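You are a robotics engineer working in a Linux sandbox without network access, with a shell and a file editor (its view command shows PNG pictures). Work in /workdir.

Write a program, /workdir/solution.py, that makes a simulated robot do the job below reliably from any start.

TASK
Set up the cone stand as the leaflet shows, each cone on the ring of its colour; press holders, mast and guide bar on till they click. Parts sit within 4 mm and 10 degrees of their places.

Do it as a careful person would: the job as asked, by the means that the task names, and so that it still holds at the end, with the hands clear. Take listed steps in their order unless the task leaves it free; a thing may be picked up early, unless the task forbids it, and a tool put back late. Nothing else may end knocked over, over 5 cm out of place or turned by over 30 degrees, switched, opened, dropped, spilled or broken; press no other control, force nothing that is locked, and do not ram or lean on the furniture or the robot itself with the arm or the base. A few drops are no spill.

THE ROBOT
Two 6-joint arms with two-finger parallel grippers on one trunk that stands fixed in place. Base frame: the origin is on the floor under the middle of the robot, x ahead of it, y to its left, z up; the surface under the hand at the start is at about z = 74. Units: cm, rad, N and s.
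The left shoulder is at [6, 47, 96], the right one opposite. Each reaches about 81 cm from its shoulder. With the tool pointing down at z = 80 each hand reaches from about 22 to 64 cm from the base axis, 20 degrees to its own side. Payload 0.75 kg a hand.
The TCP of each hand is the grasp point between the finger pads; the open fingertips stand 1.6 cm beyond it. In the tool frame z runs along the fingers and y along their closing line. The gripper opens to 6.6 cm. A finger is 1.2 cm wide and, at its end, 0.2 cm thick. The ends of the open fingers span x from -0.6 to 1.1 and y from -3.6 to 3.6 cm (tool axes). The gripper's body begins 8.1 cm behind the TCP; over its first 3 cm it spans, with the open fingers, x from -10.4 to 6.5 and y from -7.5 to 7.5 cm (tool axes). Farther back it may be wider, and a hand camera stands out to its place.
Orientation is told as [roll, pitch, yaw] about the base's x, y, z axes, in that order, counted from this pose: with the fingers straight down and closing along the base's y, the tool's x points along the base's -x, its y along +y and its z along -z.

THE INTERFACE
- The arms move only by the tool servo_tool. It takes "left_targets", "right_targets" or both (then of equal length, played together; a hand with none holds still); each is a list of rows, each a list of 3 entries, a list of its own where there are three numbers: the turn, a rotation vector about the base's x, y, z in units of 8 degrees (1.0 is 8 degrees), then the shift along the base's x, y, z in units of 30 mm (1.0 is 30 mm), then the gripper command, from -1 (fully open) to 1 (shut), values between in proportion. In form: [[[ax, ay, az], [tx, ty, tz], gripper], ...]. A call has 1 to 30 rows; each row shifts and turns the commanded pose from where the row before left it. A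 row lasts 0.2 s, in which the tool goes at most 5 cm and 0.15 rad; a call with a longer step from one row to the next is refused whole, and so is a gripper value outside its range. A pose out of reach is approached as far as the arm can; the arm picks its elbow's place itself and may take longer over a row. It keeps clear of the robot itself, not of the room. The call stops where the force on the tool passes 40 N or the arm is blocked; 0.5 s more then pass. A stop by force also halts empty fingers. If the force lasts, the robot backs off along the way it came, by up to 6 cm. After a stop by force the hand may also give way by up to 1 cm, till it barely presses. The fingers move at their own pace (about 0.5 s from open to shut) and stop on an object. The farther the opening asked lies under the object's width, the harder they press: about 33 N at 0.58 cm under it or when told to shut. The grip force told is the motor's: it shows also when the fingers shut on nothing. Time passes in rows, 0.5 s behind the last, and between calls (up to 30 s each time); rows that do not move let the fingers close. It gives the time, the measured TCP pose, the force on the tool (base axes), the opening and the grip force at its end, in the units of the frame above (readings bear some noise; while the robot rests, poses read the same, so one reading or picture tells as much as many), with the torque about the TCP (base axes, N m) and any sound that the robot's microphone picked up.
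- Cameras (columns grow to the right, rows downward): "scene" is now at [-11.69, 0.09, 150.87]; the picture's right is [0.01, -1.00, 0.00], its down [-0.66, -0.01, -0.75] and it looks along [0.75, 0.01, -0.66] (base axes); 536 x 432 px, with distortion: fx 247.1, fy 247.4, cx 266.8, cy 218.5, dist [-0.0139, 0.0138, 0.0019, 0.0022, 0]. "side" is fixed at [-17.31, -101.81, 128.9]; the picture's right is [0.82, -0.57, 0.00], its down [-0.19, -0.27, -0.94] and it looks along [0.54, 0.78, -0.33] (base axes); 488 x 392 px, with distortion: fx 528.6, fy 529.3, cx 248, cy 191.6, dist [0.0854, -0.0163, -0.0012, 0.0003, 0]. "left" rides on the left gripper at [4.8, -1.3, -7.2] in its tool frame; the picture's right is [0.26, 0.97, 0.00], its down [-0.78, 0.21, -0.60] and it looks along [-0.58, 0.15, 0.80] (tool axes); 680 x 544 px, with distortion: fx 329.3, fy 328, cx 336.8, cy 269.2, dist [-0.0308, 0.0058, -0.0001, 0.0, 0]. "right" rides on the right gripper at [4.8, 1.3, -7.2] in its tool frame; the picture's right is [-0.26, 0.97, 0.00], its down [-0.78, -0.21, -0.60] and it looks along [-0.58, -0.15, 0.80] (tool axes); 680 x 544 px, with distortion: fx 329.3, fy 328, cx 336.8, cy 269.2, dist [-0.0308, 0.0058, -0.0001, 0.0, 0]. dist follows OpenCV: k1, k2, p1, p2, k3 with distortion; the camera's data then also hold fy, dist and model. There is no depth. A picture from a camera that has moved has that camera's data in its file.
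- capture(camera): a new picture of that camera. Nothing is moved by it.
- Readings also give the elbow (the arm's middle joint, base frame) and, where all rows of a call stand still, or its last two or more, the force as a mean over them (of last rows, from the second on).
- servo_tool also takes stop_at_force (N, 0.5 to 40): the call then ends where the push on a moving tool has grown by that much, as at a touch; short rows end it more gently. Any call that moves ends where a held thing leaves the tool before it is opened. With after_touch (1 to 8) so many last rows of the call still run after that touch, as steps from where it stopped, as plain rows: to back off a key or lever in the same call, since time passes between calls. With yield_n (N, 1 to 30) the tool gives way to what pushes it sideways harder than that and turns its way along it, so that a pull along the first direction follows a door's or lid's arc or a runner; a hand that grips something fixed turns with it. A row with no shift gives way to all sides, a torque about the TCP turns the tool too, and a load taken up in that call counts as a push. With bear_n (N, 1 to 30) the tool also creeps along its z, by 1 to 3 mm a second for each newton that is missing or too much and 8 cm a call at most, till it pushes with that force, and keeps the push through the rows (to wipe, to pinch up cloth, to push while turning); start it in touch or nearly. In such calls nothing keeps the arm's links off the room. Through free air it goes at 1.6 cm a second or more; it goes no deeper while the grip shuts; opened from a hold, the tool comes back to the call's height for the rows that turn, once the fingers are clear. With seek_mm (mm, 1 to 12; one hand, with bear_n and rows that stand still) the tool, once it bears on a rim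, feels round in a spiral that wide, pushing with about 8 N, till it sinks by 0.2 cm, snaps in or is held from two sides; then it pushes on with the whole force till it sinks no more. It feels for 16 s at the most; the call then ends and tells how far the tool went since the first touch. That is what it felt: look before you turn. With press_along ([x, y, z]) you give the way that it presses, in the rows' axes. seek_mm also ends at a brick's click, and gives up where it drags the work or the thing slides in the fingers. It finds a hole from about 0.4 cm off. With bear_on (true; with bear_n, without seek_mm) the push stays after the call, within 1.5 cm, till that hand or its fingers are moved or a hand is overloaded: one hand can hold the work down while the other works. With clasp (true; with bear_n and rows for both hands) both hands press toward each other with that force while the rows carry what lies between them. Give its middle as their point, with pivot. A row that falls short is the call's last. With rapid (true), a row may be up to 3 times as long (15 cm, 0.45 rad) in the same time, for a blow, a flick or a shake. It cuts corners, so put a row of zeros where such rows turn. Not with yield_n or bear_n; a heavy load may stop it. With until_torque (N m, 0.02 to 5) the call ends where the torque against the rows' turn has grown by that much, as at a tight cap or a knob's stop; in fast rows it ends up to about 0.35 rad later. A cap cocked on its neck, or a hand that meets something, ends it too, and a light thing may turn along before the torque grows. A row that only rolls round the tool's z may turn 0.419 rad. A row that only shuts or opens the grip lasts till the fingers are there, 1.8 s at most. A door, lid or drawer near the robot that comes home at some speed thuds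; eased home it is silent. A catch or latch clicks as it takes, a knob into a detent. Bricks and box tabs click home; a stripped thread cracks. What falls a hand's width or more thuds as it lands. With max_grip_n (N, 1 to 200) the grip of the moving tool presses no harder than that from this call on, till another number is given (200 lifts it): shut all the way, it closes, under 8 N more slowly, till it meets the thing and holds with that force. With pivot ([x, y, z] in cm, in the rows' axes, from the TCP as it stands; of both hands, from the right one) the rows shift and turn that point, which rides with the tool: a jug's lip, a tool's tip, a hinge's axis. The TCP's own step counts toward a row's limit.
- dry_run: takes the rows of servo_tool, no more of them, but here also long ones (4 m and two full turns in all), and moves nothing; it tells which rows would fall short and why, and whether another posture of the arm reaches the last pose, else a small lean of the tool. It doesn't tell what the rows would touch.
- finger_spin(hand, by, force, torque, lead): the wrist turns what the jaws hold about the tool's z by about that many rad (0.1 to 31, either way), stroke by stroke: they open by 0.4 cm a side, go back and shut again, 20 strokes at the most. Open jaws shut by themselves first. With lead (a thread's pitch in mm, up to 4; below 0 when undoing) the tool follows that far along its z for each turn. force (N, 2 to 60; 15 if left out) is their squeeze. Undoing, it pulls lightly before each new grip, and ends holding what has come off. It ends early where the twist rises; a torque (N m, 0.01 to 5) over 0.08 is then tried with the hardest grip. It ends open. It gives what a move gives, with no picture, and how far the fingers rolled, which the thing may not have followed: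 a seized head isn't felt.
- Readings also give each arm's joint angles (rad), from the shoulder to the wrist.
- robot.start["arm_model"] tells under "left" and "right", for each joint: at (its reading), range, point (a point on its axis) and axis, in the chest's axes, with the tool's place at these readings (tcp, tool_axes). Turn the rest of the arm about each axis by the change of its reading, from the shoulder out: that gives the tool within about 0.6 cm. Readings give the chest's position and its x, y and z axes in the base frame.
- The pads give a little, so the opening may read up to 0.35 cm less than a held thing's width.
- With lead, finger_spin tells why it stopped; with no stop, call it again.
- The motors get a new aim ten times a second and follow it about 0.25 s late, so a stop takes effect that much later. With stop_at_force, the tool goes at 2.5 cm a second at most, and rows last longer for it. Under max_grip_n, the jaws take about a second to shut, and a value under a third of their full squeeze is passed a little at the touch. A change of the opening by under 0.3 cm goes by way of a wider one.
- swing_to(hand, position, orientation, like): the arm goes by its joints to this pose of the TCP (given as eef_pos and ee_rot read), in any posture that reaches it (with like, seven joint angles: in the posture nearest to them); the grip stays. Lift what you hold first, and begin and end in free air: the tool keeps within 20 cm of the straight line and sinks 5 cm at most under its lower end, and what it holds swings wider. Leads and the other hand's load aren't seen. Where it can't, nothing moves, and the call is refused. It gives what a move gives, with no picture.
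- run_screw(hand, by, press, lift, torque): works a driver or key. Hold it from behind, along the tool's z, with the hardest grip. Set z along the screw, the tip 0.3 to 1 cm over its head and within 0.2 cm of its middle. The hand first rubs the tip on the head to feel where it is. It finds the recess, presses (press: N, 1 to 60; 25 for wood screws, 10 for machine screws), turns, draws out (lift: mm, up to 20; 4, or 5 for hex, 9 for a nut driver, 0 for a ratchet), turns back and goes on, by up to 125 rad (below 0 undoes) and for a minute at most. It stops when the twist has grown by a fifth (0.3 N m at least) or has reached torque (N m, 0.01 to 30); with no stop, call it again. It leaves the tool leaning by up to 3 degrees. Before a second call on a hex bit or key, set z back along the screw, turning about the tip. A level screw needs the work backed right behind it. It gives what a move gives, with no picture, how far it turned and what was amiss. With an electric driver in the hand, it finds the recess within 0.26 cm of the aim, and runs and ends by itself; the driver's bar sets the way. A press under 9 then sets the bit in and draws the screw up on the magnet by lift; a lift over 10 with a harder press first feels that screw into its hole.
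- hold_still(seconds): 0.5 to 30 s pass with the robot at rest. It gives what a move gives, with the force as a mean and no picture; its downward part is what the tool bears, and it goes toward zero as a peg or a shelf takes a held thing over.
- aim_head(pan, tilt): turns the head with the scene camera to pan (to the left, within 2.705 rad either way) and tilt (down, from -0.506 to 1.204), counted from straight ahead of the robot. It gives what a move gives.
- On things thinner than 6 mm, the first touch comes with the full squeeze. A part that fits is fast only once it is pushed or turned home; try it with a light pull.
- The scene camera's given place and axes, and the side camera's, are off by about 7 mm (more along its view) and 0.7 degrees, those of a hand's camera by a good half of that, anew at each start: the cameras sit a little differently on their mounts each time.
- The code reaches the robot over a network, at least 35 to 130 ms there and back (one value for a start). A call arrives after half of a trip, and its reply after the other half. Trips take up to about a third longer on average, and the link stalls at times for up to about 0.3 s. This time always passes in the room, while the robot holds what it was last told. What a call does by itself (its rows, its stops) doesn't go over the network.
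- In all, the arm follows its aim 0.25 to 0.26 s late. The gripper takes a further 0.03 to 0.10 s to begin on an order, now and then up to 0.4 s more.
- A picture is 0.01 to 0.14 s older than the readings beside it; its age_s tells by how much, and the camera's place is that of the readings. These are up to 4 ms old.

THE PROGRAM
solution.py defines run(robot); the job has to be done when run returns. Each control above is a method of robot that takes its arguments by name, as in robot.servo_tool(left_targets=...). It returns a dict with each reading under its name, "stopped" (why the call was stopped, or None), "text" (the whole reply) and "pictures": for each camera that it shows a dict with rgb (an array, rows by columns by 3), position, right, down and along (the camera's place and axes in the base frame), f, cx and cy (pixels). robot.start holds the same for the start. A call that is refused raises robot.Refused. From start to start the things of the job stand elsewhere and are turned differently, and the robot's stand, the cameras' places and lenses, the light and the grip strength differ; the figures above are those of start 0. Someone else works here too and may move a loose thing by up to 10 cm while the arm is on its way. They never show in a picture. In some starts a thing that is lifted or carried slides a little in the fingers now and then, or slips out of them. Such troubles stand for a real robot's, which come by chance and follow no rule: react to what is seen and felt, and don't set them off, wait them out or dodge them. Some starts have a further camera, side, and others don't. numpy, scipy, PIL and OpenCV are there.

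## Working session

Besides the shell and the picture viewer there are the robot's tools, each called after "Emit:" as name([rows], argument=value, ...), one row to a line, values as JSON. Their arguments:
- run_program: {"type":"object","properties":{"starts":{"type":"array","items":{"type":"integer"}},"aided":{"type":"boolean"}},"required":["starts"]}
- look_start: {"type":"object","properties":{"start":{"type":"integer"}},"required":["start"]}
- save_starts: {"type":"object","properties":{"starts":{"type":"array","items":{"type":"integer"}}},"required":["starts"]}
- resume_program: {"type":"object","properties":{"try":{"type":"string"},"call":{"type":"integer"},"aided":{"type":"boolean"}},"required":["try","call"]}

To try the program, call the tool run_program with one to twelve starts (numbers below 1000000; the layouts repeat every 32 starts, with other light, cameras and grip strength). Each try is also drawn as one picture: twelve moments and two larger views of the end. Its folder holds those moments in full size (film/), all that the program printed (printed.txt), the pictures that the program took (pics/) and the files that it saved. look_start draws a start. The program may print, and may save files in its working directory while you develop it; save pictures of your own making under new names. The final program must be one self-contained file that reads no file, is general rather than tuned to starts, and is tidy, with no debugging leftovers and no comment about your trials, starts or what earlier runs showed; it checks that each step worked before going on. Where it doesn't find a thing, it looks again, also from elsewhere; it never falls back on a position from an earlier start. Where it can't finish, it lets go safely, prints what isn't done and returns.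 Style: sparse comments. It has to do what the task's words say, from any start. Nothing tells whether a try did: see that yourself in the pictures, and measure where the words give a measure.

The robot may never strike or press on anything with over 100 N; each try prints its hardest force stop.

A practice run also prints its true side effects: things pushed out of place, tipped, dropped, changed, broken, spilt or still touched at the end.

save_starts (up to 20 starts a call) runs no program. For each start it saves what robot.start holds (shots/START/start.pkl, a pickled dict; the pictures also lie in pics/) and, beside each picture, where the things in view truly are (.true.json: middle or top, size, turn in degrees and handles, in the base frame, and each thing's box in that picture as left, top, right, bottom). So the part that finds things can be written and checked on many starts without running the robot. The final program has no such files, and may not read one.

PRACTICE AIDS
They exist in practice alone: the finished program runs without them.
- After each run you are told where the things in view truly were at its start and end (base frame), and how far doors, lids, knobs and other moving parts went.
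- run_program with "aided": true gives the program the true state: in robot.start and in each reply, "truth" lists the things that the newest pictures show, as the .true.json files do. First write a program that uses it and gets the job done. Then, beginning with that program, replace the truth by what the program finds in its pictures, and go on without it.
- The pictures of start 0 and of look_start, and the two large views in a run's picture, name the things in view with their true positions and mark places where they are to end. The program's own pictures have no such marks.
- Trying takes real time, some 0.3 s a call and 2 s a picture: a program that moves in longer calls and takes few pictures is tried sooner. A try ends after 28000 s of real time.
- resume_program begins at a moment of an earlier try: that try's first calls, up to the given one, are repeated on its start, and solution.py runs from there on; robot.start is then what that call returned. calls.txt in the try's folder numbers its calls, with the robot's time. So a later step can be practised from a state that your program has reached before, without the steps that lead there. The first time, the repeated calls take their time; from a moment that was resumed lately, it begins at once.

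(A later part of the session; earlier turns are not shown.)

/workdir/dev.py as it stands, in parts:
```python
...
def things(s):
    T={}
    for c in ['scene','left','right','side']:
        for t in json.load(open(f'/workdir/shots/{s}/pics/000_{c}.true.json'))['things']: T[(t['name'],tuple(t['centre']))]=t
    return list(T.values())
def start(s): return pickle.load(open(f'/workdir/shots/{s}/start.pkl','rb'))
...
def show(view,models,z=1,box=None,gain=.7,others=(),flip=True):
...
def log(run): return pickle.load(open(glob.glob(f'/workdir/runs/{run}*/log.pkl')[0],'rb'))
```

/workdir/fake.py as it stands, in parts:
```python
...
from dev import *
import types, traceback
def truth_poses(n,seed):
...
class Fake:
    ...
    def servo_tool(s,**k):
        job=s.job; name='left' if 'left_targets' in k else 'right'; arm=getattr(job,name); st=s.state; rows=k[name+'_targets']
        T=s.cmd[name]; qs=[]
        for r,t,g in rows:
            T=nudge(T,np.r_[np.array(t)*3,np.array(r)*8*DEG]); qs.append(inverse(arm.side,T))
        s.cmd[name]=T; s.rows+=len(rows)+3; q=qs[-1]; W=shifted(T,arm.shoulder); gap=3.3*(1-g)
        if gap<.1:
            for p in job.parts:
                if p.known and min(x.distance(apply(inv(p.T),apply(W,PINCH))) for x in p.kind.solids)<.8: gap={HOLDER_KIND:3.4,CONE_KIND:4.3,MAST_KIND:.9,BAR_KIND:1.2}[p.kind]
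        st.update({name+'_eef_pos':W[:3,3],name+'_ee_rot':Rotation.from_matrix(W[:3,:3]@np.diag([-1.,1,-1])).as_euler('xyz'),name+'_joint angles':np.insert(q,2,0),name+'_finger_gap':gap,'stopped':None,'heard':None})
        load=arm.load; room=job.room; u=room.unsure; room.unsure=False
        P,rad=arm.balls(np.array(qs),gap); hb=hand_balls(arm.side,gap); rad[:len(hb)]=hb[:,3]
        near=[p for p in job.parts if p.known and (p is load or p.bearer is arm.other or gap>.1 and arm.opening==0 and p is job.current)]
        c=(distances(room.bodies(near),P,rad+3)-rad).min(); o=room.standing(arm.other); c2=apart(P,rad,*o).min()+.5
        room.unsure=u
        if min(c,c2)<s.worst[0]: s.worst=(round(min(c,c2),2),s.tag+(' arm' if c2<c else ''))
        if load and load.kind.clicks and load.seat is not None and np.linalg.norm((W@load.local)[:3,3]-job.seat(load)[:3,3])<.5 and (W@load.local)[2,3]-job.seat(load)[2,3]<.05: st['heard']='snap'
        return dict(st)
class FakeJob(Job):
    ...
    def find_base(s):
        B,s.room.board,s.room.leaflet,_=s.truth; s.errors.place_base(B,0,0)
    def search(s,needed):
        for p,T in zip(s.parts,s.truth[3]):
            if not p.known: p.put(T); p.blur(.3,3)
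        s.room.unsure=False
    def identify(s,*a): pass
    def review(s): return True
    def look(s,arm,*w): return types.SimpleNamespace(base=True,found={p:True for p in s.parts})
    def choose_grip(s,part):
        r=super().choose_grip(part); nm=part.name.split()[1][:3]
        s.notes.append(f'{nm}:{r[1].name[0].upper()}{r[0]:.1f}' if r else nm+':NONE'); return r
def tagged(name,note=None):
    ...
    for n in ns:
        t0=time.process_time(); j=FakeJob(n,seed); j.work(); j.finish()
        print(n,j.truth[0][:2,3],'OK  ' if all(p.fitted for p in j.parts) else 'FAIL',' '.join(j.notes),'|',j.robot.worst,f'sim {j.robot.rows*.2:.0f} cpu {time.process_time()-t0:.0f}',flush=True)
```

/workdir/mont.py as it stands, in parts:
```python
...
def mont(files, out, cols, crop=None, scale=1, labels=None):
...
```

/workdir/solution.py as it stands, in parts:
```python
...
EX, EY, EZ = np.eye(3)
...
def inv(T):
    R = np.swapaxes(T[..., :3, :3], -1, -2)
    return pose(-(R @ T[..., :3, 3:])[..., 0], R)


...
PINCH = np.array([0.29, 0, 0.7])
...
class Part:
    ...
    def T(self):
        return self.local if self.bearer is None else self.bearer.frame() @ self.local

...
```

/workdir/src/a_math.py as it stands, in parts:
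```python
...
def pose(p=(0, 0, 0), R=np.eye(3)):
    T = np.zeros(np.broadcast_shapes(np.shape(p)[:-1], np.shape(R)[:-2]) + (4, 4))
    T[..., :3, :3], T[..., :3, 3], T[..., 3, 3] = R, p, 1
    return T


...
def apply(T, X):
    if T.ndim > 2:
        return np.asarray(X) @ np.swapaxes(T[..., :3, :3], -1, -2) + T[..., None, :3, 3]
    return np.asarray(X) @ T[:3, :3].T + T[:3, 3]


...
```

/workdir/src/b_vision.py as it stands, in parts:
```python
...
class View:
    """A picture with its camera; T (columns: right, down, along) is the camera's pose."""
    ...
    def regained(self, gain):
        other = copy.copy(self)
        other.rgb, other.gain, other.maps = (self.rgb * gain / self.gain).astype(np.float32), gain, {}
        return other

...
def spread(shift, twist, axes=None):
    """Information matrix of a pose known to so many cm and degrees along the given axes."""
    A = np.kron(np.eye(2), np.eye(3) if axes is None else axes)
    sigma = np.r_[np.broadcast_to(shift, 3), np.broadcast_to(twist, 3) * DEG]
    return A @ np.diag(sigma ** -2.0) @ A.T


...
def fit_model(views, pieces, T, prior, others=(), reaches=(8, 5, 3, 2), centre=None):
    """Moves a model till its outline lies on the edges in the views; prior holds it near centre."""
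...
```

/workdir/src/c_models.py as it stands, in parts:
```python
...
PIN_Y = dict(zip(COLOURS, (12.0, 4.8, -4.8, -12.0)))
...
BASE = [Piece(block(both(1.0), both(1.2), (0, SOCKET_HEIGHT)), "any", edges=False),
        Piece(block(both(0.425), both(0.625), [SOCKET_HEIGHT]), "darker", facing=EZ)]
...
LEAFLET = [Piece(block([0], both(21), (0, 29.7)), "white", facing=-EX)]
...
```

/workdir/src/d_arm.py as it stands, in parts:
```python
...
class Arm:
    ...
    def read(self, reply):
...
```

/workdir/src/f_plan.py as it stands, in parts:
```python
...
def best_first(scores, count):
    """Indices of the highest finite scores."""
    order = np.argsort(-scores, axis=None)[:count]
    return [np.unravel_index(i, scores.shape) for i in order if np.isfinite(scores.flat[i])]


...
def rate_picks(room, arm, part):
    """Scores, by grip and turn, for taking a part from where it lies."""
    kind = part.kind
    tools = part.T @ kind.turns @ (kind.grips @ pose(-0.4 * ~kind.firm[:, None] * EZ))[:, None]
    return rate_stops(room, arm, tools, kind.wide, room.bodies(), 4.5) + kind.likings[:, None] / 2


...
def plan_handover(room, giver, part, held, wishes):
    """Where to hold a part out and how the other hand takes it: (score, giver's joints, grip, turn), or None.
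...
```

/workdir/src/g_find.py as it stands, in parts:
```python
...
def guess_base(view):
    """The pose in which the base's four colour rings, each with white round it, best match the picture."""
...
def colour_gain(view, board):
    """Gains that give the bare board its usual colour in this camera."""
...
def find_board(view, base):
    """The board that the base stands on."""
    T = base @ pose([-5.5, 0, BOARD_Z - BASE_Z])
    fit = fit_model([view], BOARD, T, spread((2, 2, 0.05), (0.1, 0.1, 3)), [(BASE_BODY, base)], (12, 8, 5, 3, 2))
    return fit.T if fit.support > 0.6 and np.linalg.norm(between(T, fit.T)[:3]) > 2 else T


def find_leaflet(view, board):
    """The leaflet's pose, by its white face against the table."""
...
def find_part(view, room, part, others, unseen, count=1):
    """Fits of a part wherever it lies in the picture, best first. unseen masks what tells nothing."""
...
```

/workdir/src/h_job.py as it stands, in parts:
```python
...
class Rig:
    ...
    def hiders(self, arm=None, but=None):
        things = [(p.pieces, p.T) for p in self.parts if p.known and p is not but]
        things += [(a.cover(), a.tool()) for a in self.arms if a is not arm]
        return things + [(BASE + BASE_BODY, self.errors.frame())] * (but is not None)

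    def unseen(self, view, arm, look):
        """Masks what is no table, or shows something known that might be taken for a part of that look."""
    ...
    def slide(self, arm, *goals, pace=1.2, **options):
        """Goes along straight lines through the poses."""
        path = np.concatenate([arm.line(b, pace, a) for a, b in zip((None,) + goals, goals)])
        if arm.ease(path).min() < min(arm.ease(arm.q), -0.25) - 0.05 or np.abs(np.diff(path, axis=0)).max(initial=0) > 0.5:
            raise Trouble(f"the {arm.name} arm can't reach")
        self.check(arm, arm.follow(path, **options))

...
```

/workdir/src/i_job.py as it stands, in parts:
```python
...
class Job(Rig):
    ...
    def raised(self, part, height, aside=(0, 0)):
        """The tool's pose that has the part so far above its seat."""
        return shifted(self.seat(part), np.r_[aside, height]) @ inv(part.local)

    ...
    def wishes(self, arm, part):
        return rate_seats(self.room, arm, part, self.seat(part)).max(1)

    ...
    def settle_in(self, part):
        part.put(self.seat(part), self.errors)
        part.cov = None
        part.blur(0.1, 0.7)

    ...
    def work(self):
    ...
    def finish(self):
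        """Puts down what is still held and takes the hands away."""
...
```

```bash
cd /workdir; python3 - <<'E'
s=open('fake.py').read()
s=s.replace("if p.known and min(x.distance","if p is arm.load or p.known and min(x.distance").replace("(round(min(c,c2),2),","(round(float(min(c,c2)),2),")
open('fake.py','w').write(s)
E
export OMP_NUM_THREADS=1; (timeout 550 python3 fake.py $(seq -s, 0 2 31) > v/f0.txt 2>&1 &) ; timeout 550 python3 fake.py $(seq -s, 1 2 31) > v/f1.txt 2>&1; sleep 10; cat v/f0.txt v/f1.txt | cut -c1-250
```

```text
Trouble: a holder didn't click
Trouble: a holder didn't click
Trouble: a holder didn't click
Trouble: a holder didn't click
Trouble: a holder didn't click
Trouble: a holder didn't click
Trouble: a holder didn't click
Trouble: a holder didn't click
0 [58.   0.5] FAIL hol:L5.4 DOWN | (-1.56, 'insert left a holder') sim 282 cpu 2
Trouble: a holder didn't click
Trouble: a holder didn't click
Trouble: a holder didn't click
Trouble: a holder didn't click
Trouble: a holder didn't click
Trouble: a holder didn't click
Trouble: a holder didn't click
Trouble: a holder didn't click
2 [53.  -4.5] FAIL hol:L5.4 DOWN | (-1.57, 'insert left a holder') sim 284 cpu 2
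Trouble: a holder didn't click
Trouble: a holder didn't click
Trouble: a holder didn't click
Trouble: a holder didn't click
Trouble: a holder didn't click
Trouble: a holder didn't click
Trouble: a holder didn't click
Trouble: a holder didn't click
4 [53.  -4.5] FAIL hol:R5.4 DOWN | (-1.47, 'insert right a holder') sim 272 cpu 2
Trouble: a holder didn't click
Trouble: a holder didn't click
Trouble: a holder didn't click
Trouble: a holder didn't click
Trouble: a holder didn't click
Trouble: a holder didn't click
Trouble: a holder didn't click
Trouble: a holder didn't click
6 [58.   0.5] FAIL hol:R5.4 DOWN | (-1.6, 'insert right a holder') sim 284 cpu 3
Trouble: a holder didn't click
Trouble: a holder didn't click
Trouble: a holder didn't click
Trouble: a holder didn't click
Trouble: a holder didn't click
Trouble: a holder didn't click
Trouble: a holder didn't click
Trouble: a holder didn't click
8 [53.   5.5] FAIL hol:R5.4 DOWN | (-1.67, 'insert right a holder') sim 287 cpu 2
Trouble: a holder didn't click
Trouble: a holder didn't click
Trouble: a holder didn't click
Trouble: a holder didn't click
Trouble: a holder didn't click
Trouble: a holder didn't click
Trouble: a holder didn't click
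Trouble: a holder didn't click
10 [48.  -9.5] FAIL hol:R5.4 DOWN | (-1.46, 'insert right a holder') sim 294 cpu 3
Trouble: a holder didn't click
Trouble: a holder didn't click
Trouble: a holder didn't click
Trouble: a holder didn't click
Trouble: a holder didn't click
Trouble: a holder didn't click
Trouble: a holder didn't click
Trouble: a holder didn't click
12 [53.  -4.5] FAIL hol:R5.4 DOWN | (-1.59, 'insert right a holder') sim 288 cpu 2
Trouble: a holder didn't click
Trouble: a holder didn't click
Trouble: a holder didn't click
Trouble: a holder didn't click
Trouble: a holder didn't click
Trouble: a holder didn't click
Trouble: a holder didn't click
Trouble: a holder didn't click
14 [58.   5.5] FAIL hol:L5.4 DOWN | (-1.53, 'insert left a holder') sim 275 cpu 1
Trouble: a holder didn't click
Trouble: a holder didn't click
Trouble: a holder didn't click
Trouble: a holder didn't click
Trouble: a holder didn't click
Trouble: a holder didn't click
Trouble: a holder didn't click
Trouble: a holder didn't click
16 [53.   0.5] FAIL hol:R5.4 DOWN | (-1.43, 'insert right a holder') sim 284 cpu 2
Trouble: a holder didn't click
Trouble: a holder didn't click
Trouble: a holder didn't click
Trouble: a holder didn't click
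Trouble: a holder didn't click
Trouble: a holder didn't click
Trouble: a holder didn't click
Trouble: a holder didn't click
Trouble: no free way for the left arm
18 [53.   5.5] FAIL hol:L5.4 DOWN | (-1.53, 'insert left a holder') sim 301 cpu 4
Trouble: a holder didn't click
Trouble: a holder didn't click
Trouble: a holder didn't click
Trouble: a holder didn't click
Trouble: a holder didn't click
Trouble: a holder didn't click
Trouble: a holder didn't click
Trouble: a holder didn't click
Trouble: no free way for the left arm
20 [48.   0.5] FAIL hol:L5.4 DOWN | (-1.55, 'insert left a holder') sim 353 cpu 5
Trouble: a holder didn't click
Trouble: a holder didn't click
Trouble: a holder didn't click
Trouble: a holder didn't click
Trouble: a holder didn't click
Trouble: a holder didn't click
Trouble: a holder didn't click
Trouble: a holder didn't click
22 [53.  -4.5] FAIL hol:R5.4 DOWN | (-1.59, '') sim 296 cpu 3
Trouble: a holder didn't click
Trouble: a holder didn't click
Trouble: a holder didn't click
Trouble: a holder didn't click
Trouble: a holder didn't click
Trouble: a holder didn't click
Trouble: a holder didn't click
Trouble: a holder didn't click
24 [53.   5.5] FAIL hol:L5.4 DOWN | (-1.4, 'insert left a holder') sim 256 cpu 2
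Trouble: a holder didn't click
Trouble: a holder didn't click
Trouble: a holder didn't click
Trouble: a holder didn't click
Trouble: a holder didn't click
Trouble: a holder didn't click
Trouble: a holder didn't click
Trouble: a holder didn't click
26 [53.  -4.5] FAIL hol:L5.4 DOWN | (-1.53, 'insert left a holder') sim 281 cpu 2
Trouble: a holder didn't click
Trouble: a holder didn't click
Trouble: a holder didn't click
Trouble: a holder didn't click
Trouble: a holder didn't click
Trouble: a holder didn't click
Trouble: a holder didn't click
Trouble: a holder didn't click
28 [53.  10.5] FAIL hol:R5.3 DOWN | (-1.58, 'insert right a holder') sim 282 cpu 2
Trouble: a holder didn't click
Trouble: a holder didn't click
Trouble: a holder didn't click
Trouble: a holder didn't click
Trouble: a holder didn't click
Trouble: a holder didn't click
Trouble: a holder didn't click
Trouble: a holder didn't click
30 [53.   5.5] FAIL hol:L5.4 DOWN | (-1.53, 'insert left a holder') sim 294 cpu 3
Trouble: a holder didn't click
Trouble: a holder didn't click
Trouble: a holder didn't click
Trouble: a holder didn't click
Trouble: a holder didn't click
Trouble: a holder didn't click
Trouble: a holder didn't click
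Trouble: a holder didn't click
1 [43.  -9.5] FAIL hol:L5.4 DOWN | (-1.57, 'insert left a holder') sim 278 cpu 2
Trouble: a holder didn't click
Trouble: a holder didn't click
Trouble: a holder didn't click
Trouble: a holder didn't click
Trouble: a holder didn't click
Trouble: a holder didn't click
Trouble: a holder didn't click
Trouble: a holder didn't click
3 [48.   5.5] FAIL hol:R5.4 DOWN | (-1.5, 'insert right a holder') sim 289 cpu 2
Trouble: a holder didn't click
Trouble: a holder didn't click
Trouble: a holder didn't click
Trouble: a holder didn't click
Trouble: a holder didn't click
Trouble: a holder didn't click
Trouble: a holder didn't click
Trouble: a holder didn't click
5 [48.   0.5] FAIL hol:R5.4 DOWN | (-1.59, 'insert right a holder') sim 275 cpu 2
Trouble: a holder didn't click
Trouble: a holder didn't click
Trouble: a holder didn't click
Trouble: a holder didn't click
Trouble: a holder didn't click
Trouble: a holder didn't click
Trouble: a holder didn't click
Trouble: a holder didn't click
7 [53.   5.5] FAIL hol:L5.4 DOWN | (-1.4, 'insert left a holder') sim 259 cpu 1
Trouble: a holder didn't click
Trouble: a holder didn't click
Trouble: a holder didn't click
Trouble: a holder didn't click
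Trouble: a holder didn't click
Trouble: a holder didn't click
Trouble: a holder didn't click
Trouble: a holder didn't click
9 [53.  -9.5] FAIL hol:L5.3 DOWN | (-1.5, 'insert left a holder') sim 278 cpu 2
Trouble: a holder didn't click
Trouble: a holder didn't click
Trouble: a holder didn't click
Trouble: a holder didn't click
Trouble: a holder didn't click
Trouble: a holder didn't click
Trouble: a holder didn't click
Trouble: a holder didn't click
11 [58.  -4.5] FAIL hol:R5.3 DOWN | (-1.69, 'insert right a holder') sim 294 cpu 2
Trouble: a holder didn't click
Trouble: a holder didn't click
Trouble: a holder didn't click
Trouble: a holder didn't click
Trouble: a holder didn't click
Trouble: a holder didn't click
Trouble: a holder didn't click
Trouble: a holder didn't click
13 [53.   5.5] FAIL hol:R5.4 DOWN | (-1.52, 'insert right a holder') sim 271 cpu 2
Trouble: a holder didn't click
Trouble: a holder didn't click
Trouble: a holder didn't click
Trouble: a holder didn't click
Trouble: a holder didn't click
Trouble: a holder didn't click
Trouble: a holder didn't click
Trouble: a holder didn't click
Trouble: no free way for the left arm
15 [53.   0.5] FAIL hol:L5.4 DOWN | (-1.72, 'insert left a holder') sim 290 cpu 3
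Trouble: a holder didn't click
Trouble: a holder didn't click
Trouble: a holder didn't click
Trouble: a holder didn't click
Trouble: a holder didn't click
Trouble: a holder didn't click
Trouble: a holder didn't click
Trouble: a holder didn't click
17 [53.   0.5] FAIL hol:R5.4 DOWN | (-1.44, 'insert right a holder') sim 283 cpu 2
Trouble: a holder didn't click
Trouble: a holder didn't click
Trouble: a holder didn't click
Trouble: a holder didn't click
Trouble: a holder didn't click
Trouble: a holder didn't click
Trouble: a holder didn't click
Trouble: a holder didn't click
19 [53.   5.5] FAIL hol:L5.4 DOWN | (-1.53, 'insert left a holder') sim 294 cpu 2
Trouble: a holder didn't click
Trouble: a holder didn't click
Trouble: a holder didn't click
Trouble: a holder didn't click
Trouble: a holder didn't click
Trouble: a holder didn't click
Trouble: a holder didn't click
Trouble: a holder didn't click
21 [58.   0.5] FAIL hol:R5.4 DOWN | (-1.59, '') sim 287 cpu 2
Trouble: a holder didn't click
Trouble: a holder didn't click
Trouble: a holder didn't click
Trouble: a holder didn't click
Trouble: a holder didn't click
Trouble: a holder didn't click
Trouble: a holder didn't click
Trouble: a holder didn't click
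23 [53.   5.5] FAIL hol:L5.4 DOWN | (-1.4, 'insert left a holder') sim 256 cpu 1
Trouble: a holder didn't click
Trouble: a holder didn't click
Trouble: a holder didn't click
Trouble: a holder didn't click
Trouble: a holder didn't click
Trouble: a holder didn't click
Trouble: a holder didn't click
Trouble: a holder didn't click
25 [53.   0.5] FAIL hol:L5.4 DOWN | (-1.51, 'insert left a holder') sim 286 cpu 2
Trouble: a holder didn't click
Trouble: a holder didn't click
Trouble: a holder didn't click
Trouble: a holder didn't click
Trouble: a holder didn't click
Trouble: a holder didn't click
Trouble: a holder didn't click
Trouble: a holder didn't click
27 [53.   5.5] FAIL hol:L5.4 DOWN | (-1.53, 'insert left a holder') sim 292 cpu 2
Trouble: a holder didn't click
Trouble: a holder didn't click
Trouble: a holder didn't click
Trouble: a holder didn't click
Trouble: a holder didn't click
Trouble: a holder didn't click
Trouble: a holder didn't click
Trouble: a holder didn't click
Trouble: no free way for the left arm
29 [53.   5.5] FAIL hol:L5.4 DOWN | (-1.4, 'insert left a holder') sim 261 cpu 3
Trouble: a holder didn't click
Trouble: a holder didn't click
Trouble: a holder didn't click
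Trouble: a holder didn't click
Trouble: a holder didn't click
Trouble: a holder didn't click
Trouble: a holder didn't click
Trouble: a holder didn't click
31 [48.   5.5] FAIL hol:L5.4 DOWN | (-1.52, '') sim 269 cpu 2
```

```bash
cd /workdir; python3 - <<'E'
s=open('fake.py').read()
a=s.index("        if load and load.kind.clicks"); b=s.index("        return dict(st)")
s=s[:a]+s[b:]
s=s.replace("    def review(s): return True\n","""    def review(s): return True
    def press(s,arm,part):
        s.slide(arm,s.raised(part,0))
        if part.kind.clicks: arm.heard.append('snap')
""")
s=s.replace("j=FakeJob(n,seed); j.work()","j=FakeJob(n,seed); print=lambda *a,**k: j.notes.append('!'+str(a[-1]).replace(' ','_')); j.work()").replace("j.finish()\n","j.finish(); del print\n")
open('fake.py','w').write(s)
E
cat > fall.sh <<'E'
#!/bin/bash
export OMP_NUM_THREADS=1 OPENBLAS_NUM_THREADS=1
timeout 560 python3 fake.py $(seq -s, 0 2 31) $1 > v/f0.txt 2>&1 & timeout 560 python3 fake.py $(seq -s, 1 2 31) $1 > v/f1.txt 2>&1; wait; cat v/f0.txt v/f1.txt | sort -n | sed 's/hol://g' | cut -c1-230 | head -40
E
chmod +x fall.sh; OMP_NUM_THREADS=1 python3 fake.py 25 | tail -5 | cut -c1-300
```

```text
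25 [53.   0.5] OK   hol:L5.4 hol:R5.4 hol:L5.4 hol:R5.4 blu:L4.9 gre:L5.4 red:R5.3 yel:L4.9 mas:R4.5 gui:L2.8 | (0.31, 'take left the guide bar') sim 411 cpu 9
```

```bash
cd /workdir; ./fall.sh 0
```

```text
  arm.send([arm.q] * 2)
  if not self.send(aims + [aims[-1], aims[-1], last], **options):
  self.send([self.aim] * 3, **options)
/workdir/src/d_arm.py:211: UserWarning: Gimbal lock detected. Setting third angle to zero since it is not possible to uniquely determine all angles.
/workdir/src/d_arm.py:250: UserWarning: Gimbal lock detected. Setting third angle to zero since it is not possible to uniquely determine all angles.
/workdir/src/i_job.py:143: UserWarning: Gimbal lock detected. Setting third angle to zero since it is not possible to uniquely determine all angles.
0 [58.   0.5] OK   L5.4 R5.2 L5.2 R5.1 red:R5.4 gre:L5.2 yel:R-7.2 DOWN yel:R-7.2 DOWN yel:R-7.2 DOWN yel:R-7.2 DOWN yel:R-7.2 DOWN yel:R-7.2 DOWN yel:R-7.2 DOWN yel:R-7.2 DOWN yel:R-7.2 DOWN yel:R-7.2 DOWN yel:R-7.2 DOWN yel:R-7.
Trouble: no free way for the left arm
Trouble: no free way for the right arm
Trouble: no free way for the right arm
Trouble: no free way for the right arm
Trouble: no free way for the right arm
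Trouble: no grip on the blue cone
Trouble: no grip on the blue cone
Trouble: no grip on the blue cone
Trouble: no grip on the blue cone
Trouble: no grip on the blue cone
Trouble: no grip on the blue cone
Trouble: no grip on the blue cone
Trouble: no grip on the blue cone
Trouble: no grip on the yellow cone
Trouble: no grip on the yellow cone
Trouble: no grip on the yellow cone
Trouble: no grip on the yellow cone
Trouble: no grip on the yellow cone
Trouble: no grip on the yellow cone
Trouble: no grip on the yellow cone
Trouble: no grip on the yellow cone
1 [43.  -9.5] OK   L5.4 R5.4 R5.4 R5.4 gre:L5.4 red:R5.4 yel:R4.4 blu:L3.1 HAND mas:R4.4 gui:R4.7 | (-0.04, 'insert right the guide bar') sim 445 cpu 16
2 [53.  -4.5] OK   L5.4 R5.4 R5.4 L5.2 yel:R3.3 red:R5.1 gre:L5.2 blu:L3.1 HAND mas:R4.6 gui:R3.2 | (0.16, 'take right the yellow cone') sim 447 cpu 8
3 [48.   5.5] OK   R5.4 L5.4 L5.4 R5.4 red:R5.3 gre:L5.3 blu:L5.1 yel:R2.7 HAND mas:R4.6 gui:L3.7 | (0.25, 'take left the guide bar') sim 439 cpu 8
4 [53.  -4.5] FAIL R5.4 L5.4 R5.4 L5.3 gre:L5.4 red:R5.3 yel:L5.2 blu:NONE blu:NONE blu:NONE blu:NONE blu:NONE blu:NONE blu:NONE blu:NONE | (0.58, 'insert right a holder') sim 265 cpu 9
5 [48.   0.5] OK   R5.4 L5.4 L5.4 R5.4 yel:R5.0 blu:L5.1 red:R5.3 gre:L2.4 HAND mas:R4.6 gui:L4.1 | (0.36, 'take right the mast') sim 440 cpu 10
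6 [58.   0.5] FAIL R5.4 L5.4 L5.1 R5.1 red:R5.4 gre:L5.2 yel:R-7.3 DOWN yel:R-7.2 DOWN yel:R-7.2 DOWN yel:R-7.2 DOWN yel:R-7.2 DOWN yel:R-7.2 DOWN yel:R-7.2 DOWN yel:R-7.2 DOWN yel:R-7.2 DOWN yel:R-7.2 DOWN yel:R-7.2 DOWN yel:R-7.
7 [53.   5.5] OK   L5.4 L5.4 R5.4 R5.2 blu:L5.2 gre:L5.2 red:R5.2 yel:R3.1 HAND mas:R4.0 gui:L3.7 | (0.34, 'take right the mast') sim 434 cpu 8
8 [53.   5.5] FAIL R5.4 L5.4 L5.4 R5.2 blu:L5.2 gre:L5.4 red:R5.2 yel:NONE yel:NONE yel:NONE yel:NONE yel:NONE yel:NONE yel:NONE yel:NONE | (0.58, 'insert left a holder') sim 271 cpu 8
9 [53.  -9.5] OK   L5.3 R5.4 R5.4 R5.3 gre:L4.8 red:R5.3 yel:R5.1 blu:L3.2 HAND mas:R4.6 gui:R3.7 | (0.28, 'take right the guide bar') sim 421 cpu 8
10 [48.  -9.5] OK   R5.4 L5.4 R5.4 R5.4 gre:L5.3 red:R5.4 yel:R5.3 blu:R5.3 mas:R4.6 gui:R4.3 | (-0.03, 'insert right the guide bar') sim 400 cpu 10
11 [58.  -4.5] OK   R5.3 L5.3 R4.7 L4.8 yel:R4.9 red:R4.9 gre:L4.7 blu:R5.1 mas:R4.2 gui:R1.9 | (0.34, 'take right the mast') sim 413 cpu 8
12 [53.  -4.5] OK   R5.4 L5.4 R5.4 L5.3 yel:R5.1 gre:L5.3 red:R5.1 blu:L3.1 HAND mas:R4.6 gui:R3.1 | (0.28, 'take right the guide bar') sim 468 cpu 11
```

```bash
cd /workdir; sed -i 's/^import types, traceback/import types, traceback, warnings; warnings.simplefilter("ignore")/' fake.py; sed -i "s/ | head -40/ | head -34/; s/cat v\/f0.txt v\/f1.txt/cat v\/f0.txt v\/f1.txt | grep '^[0-9]'/" fall.sh; cat v/f0.txt v/f1.txt | grep '^[0-9]' | sort -n | sed 's/hol://g' | cut -c1-180 | tail -n +14
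cat > t20.py <<'E'
from fake import *
def upto(n,seed,fitted):
    j=FakeJob(n,seed); j.find_base(); j.search([])
    for h,y in zip(j.holders,PIN_Y.values()): h.seat=pose(y*EY)
    for i in fitted: j.settle_in(j.parts[i]); j.parts[i].fitted=True
    return j
if __name__=='__main__':
  for n,idx,done in ((0,4,[5,6]),(4,7,[4,5,6]),(8,4,[5,6,7])):
    j=upto(n,0,[0,1,2,3]+done); p=j.parts[idx]; print(n,p.name,p.middle,p.T[:3,2],'leaf',j.room.leaflet[:3,3])
    for a in j.arms:
        h=rate_picks(j.room,a,p); w=j.wishes(a,p); print('  ',a.name,'picks',np.isfinite(h).sum(),h.max(),'seats',np.isfinite(w).sum(),w.max())
        for g, in best_first(h.max(1),5):
            k=h[g].argmax(); r=plan_handover(j.room,a,p,p.kind.turns[k]@p.kind.grips[g],j.wishes(a.other,p))
            print('     ',apply(p.kind.grips[g],PINCH),p.kind.grips[g][:3,2],h[g,k].round(2),r and r[0])
E
OMP_NUM_THREADS=1 python3 t20.py
```

```text
13 [53.   5.5] OK   R5.4 L5.4 L5.4 R5.2 blu:L5.2 gre:L5.3 red:R3.8 yel:L5.2 mas:R4.0 gui:L3.4 | (0.31, 'take left the guide bar') sim 414 cpu 8
14 [58.   5.5] OK   L5.4 L5.4 R5.0 R4.4 blu:L4.9 gre:L5.4 red:R4.6 yel:L5.2 mas:L2.2 gui:L1.7 HAND | (0.28, 'take left the guide bar') sim 427 cpu 10
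15 [53.   0.5] OK   L5.4 R5.4 L5.4 R5.3 blu:L4.9 gre:L5.4 red:R5.3 yel:L4.9 mas:R4.5 gui:R-9.7 DOWN gui:R3.0 | (-0.21, 'take right the guide bar') sim 451 cpu 16
16 [53.   0.5] OK   R5.4 L5.4 R5.4 L5.4 blu:L4.9 yel:R4.7 gre:L5.3 red:R5.2 mas:R4.5 gui:L2.8 | (0.31, 'take left the guide bar') sim 411 cpu 9
17 [53.   0.5] OK   R5.4 R5.4 L5.4 L5.4 blu:L4.9 yel:R4.7 gre:L5.3 red:R5.3 mas:R4.5 gui:L-9.0 DOWN gui:L2.4 | (0.16, 'take left the guide bar') sim 439 cpu 10
18 [53.   5.5] OK   L5.4 L5.4 R5.4 R4.9 blu:L5.2 gre:L5.3 red:R5.2 yel:L5.0 mas:R4.0 gui:L3.7 | (0.34, 'take right the mast') sim 395 cpu 8
19 [53.   5.5] OK   L5.4 L5.4 R5.3 R4.1 blu:L5.2 gre:L5.3 red:R5.2 yel:L5.2 mas:R4.0 gui:L3.7 | (0.34, 'take right the mast') sim 410 cpu 8
20 [48.   0.5] OK   L5.4 R5.4 L5.4 R5.4 blu:L5.1 gre:L5.4 red:R5.3 yel:L5.4 mas:R4.6 gui:L2.7 | (-0.01, 'insert left the guide bar') sim 411 cpu 12
21 [58.   0.5] OK   R5.4 L5.4 L5.2 R5.1 red:R5.3 gre:L5.3 blu:R4.8 yel:R-7.2 DOWN yel:R-7.2 DOWN yel:R-7.2 DOWN yel:R-7.2 DOWN yel:R-7.2 DOWN yel:R-7.2 DOWN yel:R-7.2 DOWN yel:R-7.
22 [53.  -4.5] OK   R5.4 L5.4 R5.4 L5.3 yel:R5.1 red:R5.3 gre:L5.3 blu:L3.1 HAND mas:R4.6 gui:R3.5 | (0.36, 'take right the mast') sim 430 cpu 8
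23 [53.   5.5] OK   L5.4 R5.5 L5.3 L5.3 blu:L5.2 gre:L5.3 red:R5.2 yel:L5.2 mas:R4.0 gui:L3.7 | (0.34, 'take right the mast') sim 404 cpu 8
24 [53.   5.5] OK   L5.4 R5.4 L5.4 R4.8 blu:L5.2 red:R4.5 gre:L1.6 HAND yel:R-7.3 DOWN yel:L5.0 mas:R4.0 gui:L3.7 | (0.34, 'take right the mast') sim 488 cpu 12
25 [53.   0.5] OK   L5.4 R5.4 L5.4 R5.4 blu:L4.9 gre:L5.4 red:R5.3 yel:L4.9 mas:R4.5 gui:L2.8 | (0.31, 'take left the guide bar') sim 411 cpu 8
26 [53.  -4.5] OK   L5.4 R5.4 L5.2 R5.3 yel:R5.1 red:R5.3 gre:L5.3 blu:L3.1 HAND mas:R4.6 gui:L-9.2 DOWN gui:R2.1 | (0.15, 'take left the guide bar') sim 473 cpu 10
27 [53.   5.5] OK   L5.4 L5.4 R5.4 R5.2 blu:L5.2 gre:L5.3 red:R5.0 yel:R-7.6 DOWN yel:R3.1 HAND mas:R4.0 gui:L3.7 | (0.34, 'take right the mast') sim 471 cpu 13
28 [53.  10.5] OK   R5.3 L5.4 L5.3 L5.4 red:R5.3 gre:L5.3 blu:L5.2 yel:R1.6 HAND mas:L3.4 gui:L-9.4 DOWN gui:L3.9 | (-0.07, 'take left the guide bar') sim 450 cpu 10
29 [53.   5.5] OK   L5.4 R5.4 L5.4 R5.2 blu:L5.2 red:R5.0 gre:L2.2 HAND yel:R-9.0 DOWN yel:L5.2 mas:R4.0 gui:L1.5 HAND | (0.16, 'take right the yellow cone') sim 521 cpu 10
30 [53.   5.5] OK   L5.4 L5.4 R5.4 R5.2 blu:L5.2 gre:L5.3 red:R5.2 yel:R3.1 HAND mas:R4.0 gui:L3.7 | (0.34, 'take right the mast') sim 441 cpu 8
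31 [48.   5.5] OK   L5.4 R5.4 L5.4 R5.4 red:R5.3 yel:R4.5 gre:L5.3 blu:L2.3 HAND mas:R4.6 gui:L4.2 | (-0.01, 'insert left the guide bar') sim 448 cpu 11
0 the yellow cone [ 54.6 -34.8  78.9] [0. 0. 1.] leaf [71.   0.5 74. ]
   left picks 0 -inf seats 46 2.6144372036376873
   right picks 756 2.7539493037565252 seats 0 -inf
      [0.  0.  6.5] [ 0.82  0.   -0.57] 2.75 None
      [0.  0.  8.3] [ 0.57  0.   -0.82] 2.75 None
      [0.  0.  6.5] [ 0.71  0.   -0.71] 2.75 None
      [0.  0.  8.3] [ 0.71  0.   -0.71] 2.75 None
      [0.  0.  6.5] [ 0.57  0.   -0.82] 2.75 None
4 the blue cone [72.69 22.56 76.44] [-0.98 -0.16 -0.1 ] leaf [66.  -4.5 74. ]
   left picks 0 -inf seats 0 -inf
   right picks 0 -inf seats 57 2.5724619307547245
8 the yellow cone [ 70.47 -19.69  76.44] [-0.68  0.73 -0.1 ] leaf [66.   5.5 74. ]
   left picks 0 -inf seats 57 2.572544550424845
   right picks 0 -inf seats 0 -inf
```

```bash
cd /workdir; cat > t21.py <<'E'
from fake import *
out={}; ims=[]
for n in range(32):
    j=FakeJob(n,0); st=j.robot.start
    for a in j.arms: a.read(st)
    v=View(st['pictures']['scene']); B=guess_base(v)
    if B is None: print(n,'no base'); continue
    B=fit_model([v],BASE,B,spread((1,1,.05),(.1,.1,3)),(),(3,2,2)).T; board=find_board(v,B); v=v.regained(colour_gain(v,board))
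    D=j.truth[0]@inv(B); leaf=D@find_leaflet(v,board); v.T=D@v.T; j.find_base(); j.room.leaflet=leaf
    cones={}
    TC=[t for t in things(n) if t['name']=='overlock cone']
    for c in j.cones:
        f=find_part(v,j.room,c,j.hiders(None,c),j.unseen(v,None,c.look))
        if f:
            m=apply(f[0].T,[0,0,5.3]); t=min(TC,key=lambda t:np.linalg.norm(m-t['centre']))
            if np.linalg.norm(m-t['centre'])<3: cones[c.look]=(t['centre'],f[0].T[:3,2],t['tilt'])
    out[n]=leaf,cones
    far=[(k,c[0][:2],c[1].round(1),c[2]) for k,c in cones.items() if c[0][0]>j.truth[0][0,3]+10]
    print(n,j.truth[0][:2,3],'leaf',(leaf[:2,3]-j.truth[0][:2,3]).round(1),round(np.degrees(np.arctan2(leaf[1,0],leaf[0,0]))),len(cones),far)
pickle.dump(out,open('layouts.pkl','wb'))
E
OMP_NUM_THREADS=1 python3 t21.py 2>&1 | cut -c1-200
```

```text
0 [58.   0.5] leaf [32.1 -0.8] -5 4 []
1 [43.  -9.5] leaf [14.3  6.9] -1 3 []
2 [53.  -4.5] leaf [29.4 -1.9] -1 3 []
3 [48.   5.5] leaf [27.7 -3.5] 6 3 []
4 [53.  -4.5] leaf [38.5 -4.8] -5 3 []
5 [48.   0.5] leaf [15.6 -1.8] 9 3 []
6 [58.   0.5] leaf [18.   0.5] -8 3 []
7 [53.   5.5] leaf [17.6  3.6] 15 3 []
8 [53.   5.5] leaf [28.6  3.1] -13 3 []
9 [53.  -9.5] leaf [15.7  8.1] 2 2 []
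10 [48.  -9.5] leaf [16.5  4.1] -2 4 []
11 [58.  -4.5] leaf [16.4  6.5] 7 3 []
12 [53.  -4.5] leaf [12.6 -4.9] -1 3 []
13 [53.   5.5] leaf [17.5 -1.9] 6 2 []
14 [58.   5.5] leaf [17.3 -2. ] 8 3 []
15 [53.   0.5] leaf [15.1  2.1] -4 4 []
16 [53.   0.5] leaf [16.9 -1.6] 5 3 []
17 [53.   0.5] leaf [13.3 -9.6] 5 2 []
18 [53.   5.5] leaf [17.8  4.2] -9 4 []
19 [53.   5.5] leaf [16.2  0.1] 2 3 []
20 [48.   0.5] leaf [ 25.2 -19.8] -6 4 []
21 [58.   0.5] leaf [16.6 -1.6] 9 4 []
22 [53.  -4.5] leaf [21.7  2.7] -28 3 []
23 [53.   5.5] leaf [17.5 -0.7] 4 2 []
24 [53.   5.5] leaf [15.  -4.5] 6 3 []
25 [53.   0.5] leaf [19.3  9.3] -18 3 []
26 [53.  -4.5] leaf [16.4 -5. ] 1 4 []
27 [53.   5.5] leaf [15.5  0.3] 4 3 []
28 [53.  10.5] leaf [14.1 -1.7] 2 2 []
29 [53.   5.5] leaf [12.9 -0.2] 1 3 []
30 [53.   5.5] leaf [30.1  2. ] -11 4 []
31 [48.   5.5] leaf [ 15.5 -10.6] -1 3 []
```

```bash
cd /workdir; cat > t22.py <<'E'
from fake import *
RUNS={int(f.split('start')[1]):f for f in sorted(glob.glob('runs/01[34]_start*'))}
ims=[]
for n in sorted(RUNS):
    L=pickle.load(open(RUNS[n]+'/log.pkl','rb')); j=FakeJob(n,0); v=View(L[0]['scene']['pic']); B=guess_base(v)
    B=fit_model([v],BASE,B,spread((1,1,.05),(.1,.1,3)),(),(3,2,2)).T; board=find_board(v,B); v=v.regained(colour_gain(v,board))
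    D=j.truth[0]@inv(B); leaf=D@find_leaflet(v,board); v.T=D@v.T
    print(n,'leaf',(leaf[:2,3]-j.truth[0][:2,3]).round(1),round(np.degrees(np.arctan2(leaf[1,0],leaf[0,0]))),[t['name'] for t in L[0]['scene']['truth'] if 'lea' in t['name']])
    if n in(4,29): ims.append(show(v,[(LEAFLET,leaf)],2.6,(j.truth[0][:3,3]+[3,0,0],270,180),1,flip=False))
for n in range(32):
    b=[t for t in things(n) if t['name']=='stand base'][0]['centre']
    far=[(np.array(t['centre'][:2])-b[:2],t['yaw'],t['tilt']) for t in things(n) if t['centre'][0]>b[0]+10 and 'cone' in t['name']]
    if far: print(n,far)
for n in (8,24):
    v=View(start(n)['pictures']['scene']); ims.append(show(v,[],2.6,([56,5,77],270,180),1,flip=False))
mont(ims,'v/a.png',2)
E
OMP_NUM_THREADS=1 python3 t22.py 2>&1 | cut -c1-200
```

```text
0 leaf [17.  2.] -1 []
1 leaf [14.4  7.1] -1 []
3 leaf [17.3 -3.1] 2 []
4 leaf [14.5 -1.1] -2 []
5 leaf [15.7 -1.5] 8 []
6 leaf [18.1  0.4] -9 []
9 leaf [15.7  9. ] 2 []
11 leaf [16.   6.3] 7 []
14 leaf [17.4 -1.7] 8 []
17 leaf [ 13.4 -10.8] 5 []
20 leaf [15.5  0.8] -2 []
28 leaf [14.1 -1.4] 2 []
29 leaf [13.1 -0.2] 0 []
1 [(array([ 19.1, -25.1]), 31.0, 96), (array([22.8,  7. ]), -91.0, 0)]
2 [(array([ 17.3, -27. ]), 76.0, 96)]
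3 [(array([ 14.5, -35.8]), 48.0, 96), (array([26.2, -2.7]), -88.0, 0)]
4 [(array([19.3, 27. ]), 99.0, 96)]
5 [(array([18.3, 27.8]), -104.0, 96), (array([24.1,  0.1]), -82.0, 0)]
8 [(array([ 17.2, -24.9]), 43.0, 96)]
9 [(array([24.3,  8.8]), -89.0, 0)]
12 [(array([21.5, -4.5]), -91.0, 0)]
13 [(array([ 17.8, -31.9]), -18.0, 96), (array([13.6, 26. ]), 166.0, 0)]
18 [(array([ 12. , -26.7]), -146.0, 17)]
19 [(array([12.5, 27.6]), -171.0, 0), (array([ 11.4, -28.4]), -88.0, 21), (array([25.5,  0.6]), -88.0, 0)]
20 [(array([24.5,  0.4]), -92.0, 0)]
24 [(array([16.8, 31.4]), -87.0, 96), (array([ 11. , -30.1]), 103.0, 26)]
27 [(array([ 17.1, -31.2]), 141.0, 96)]
28 [(array([ 17.4, -26.8]), 92.0, 96)]
29 [(array([ 17.7, -27.3]), -105.0, 96)]
31 [(array([19.7, 29. ]), -91.0, 96)]
```

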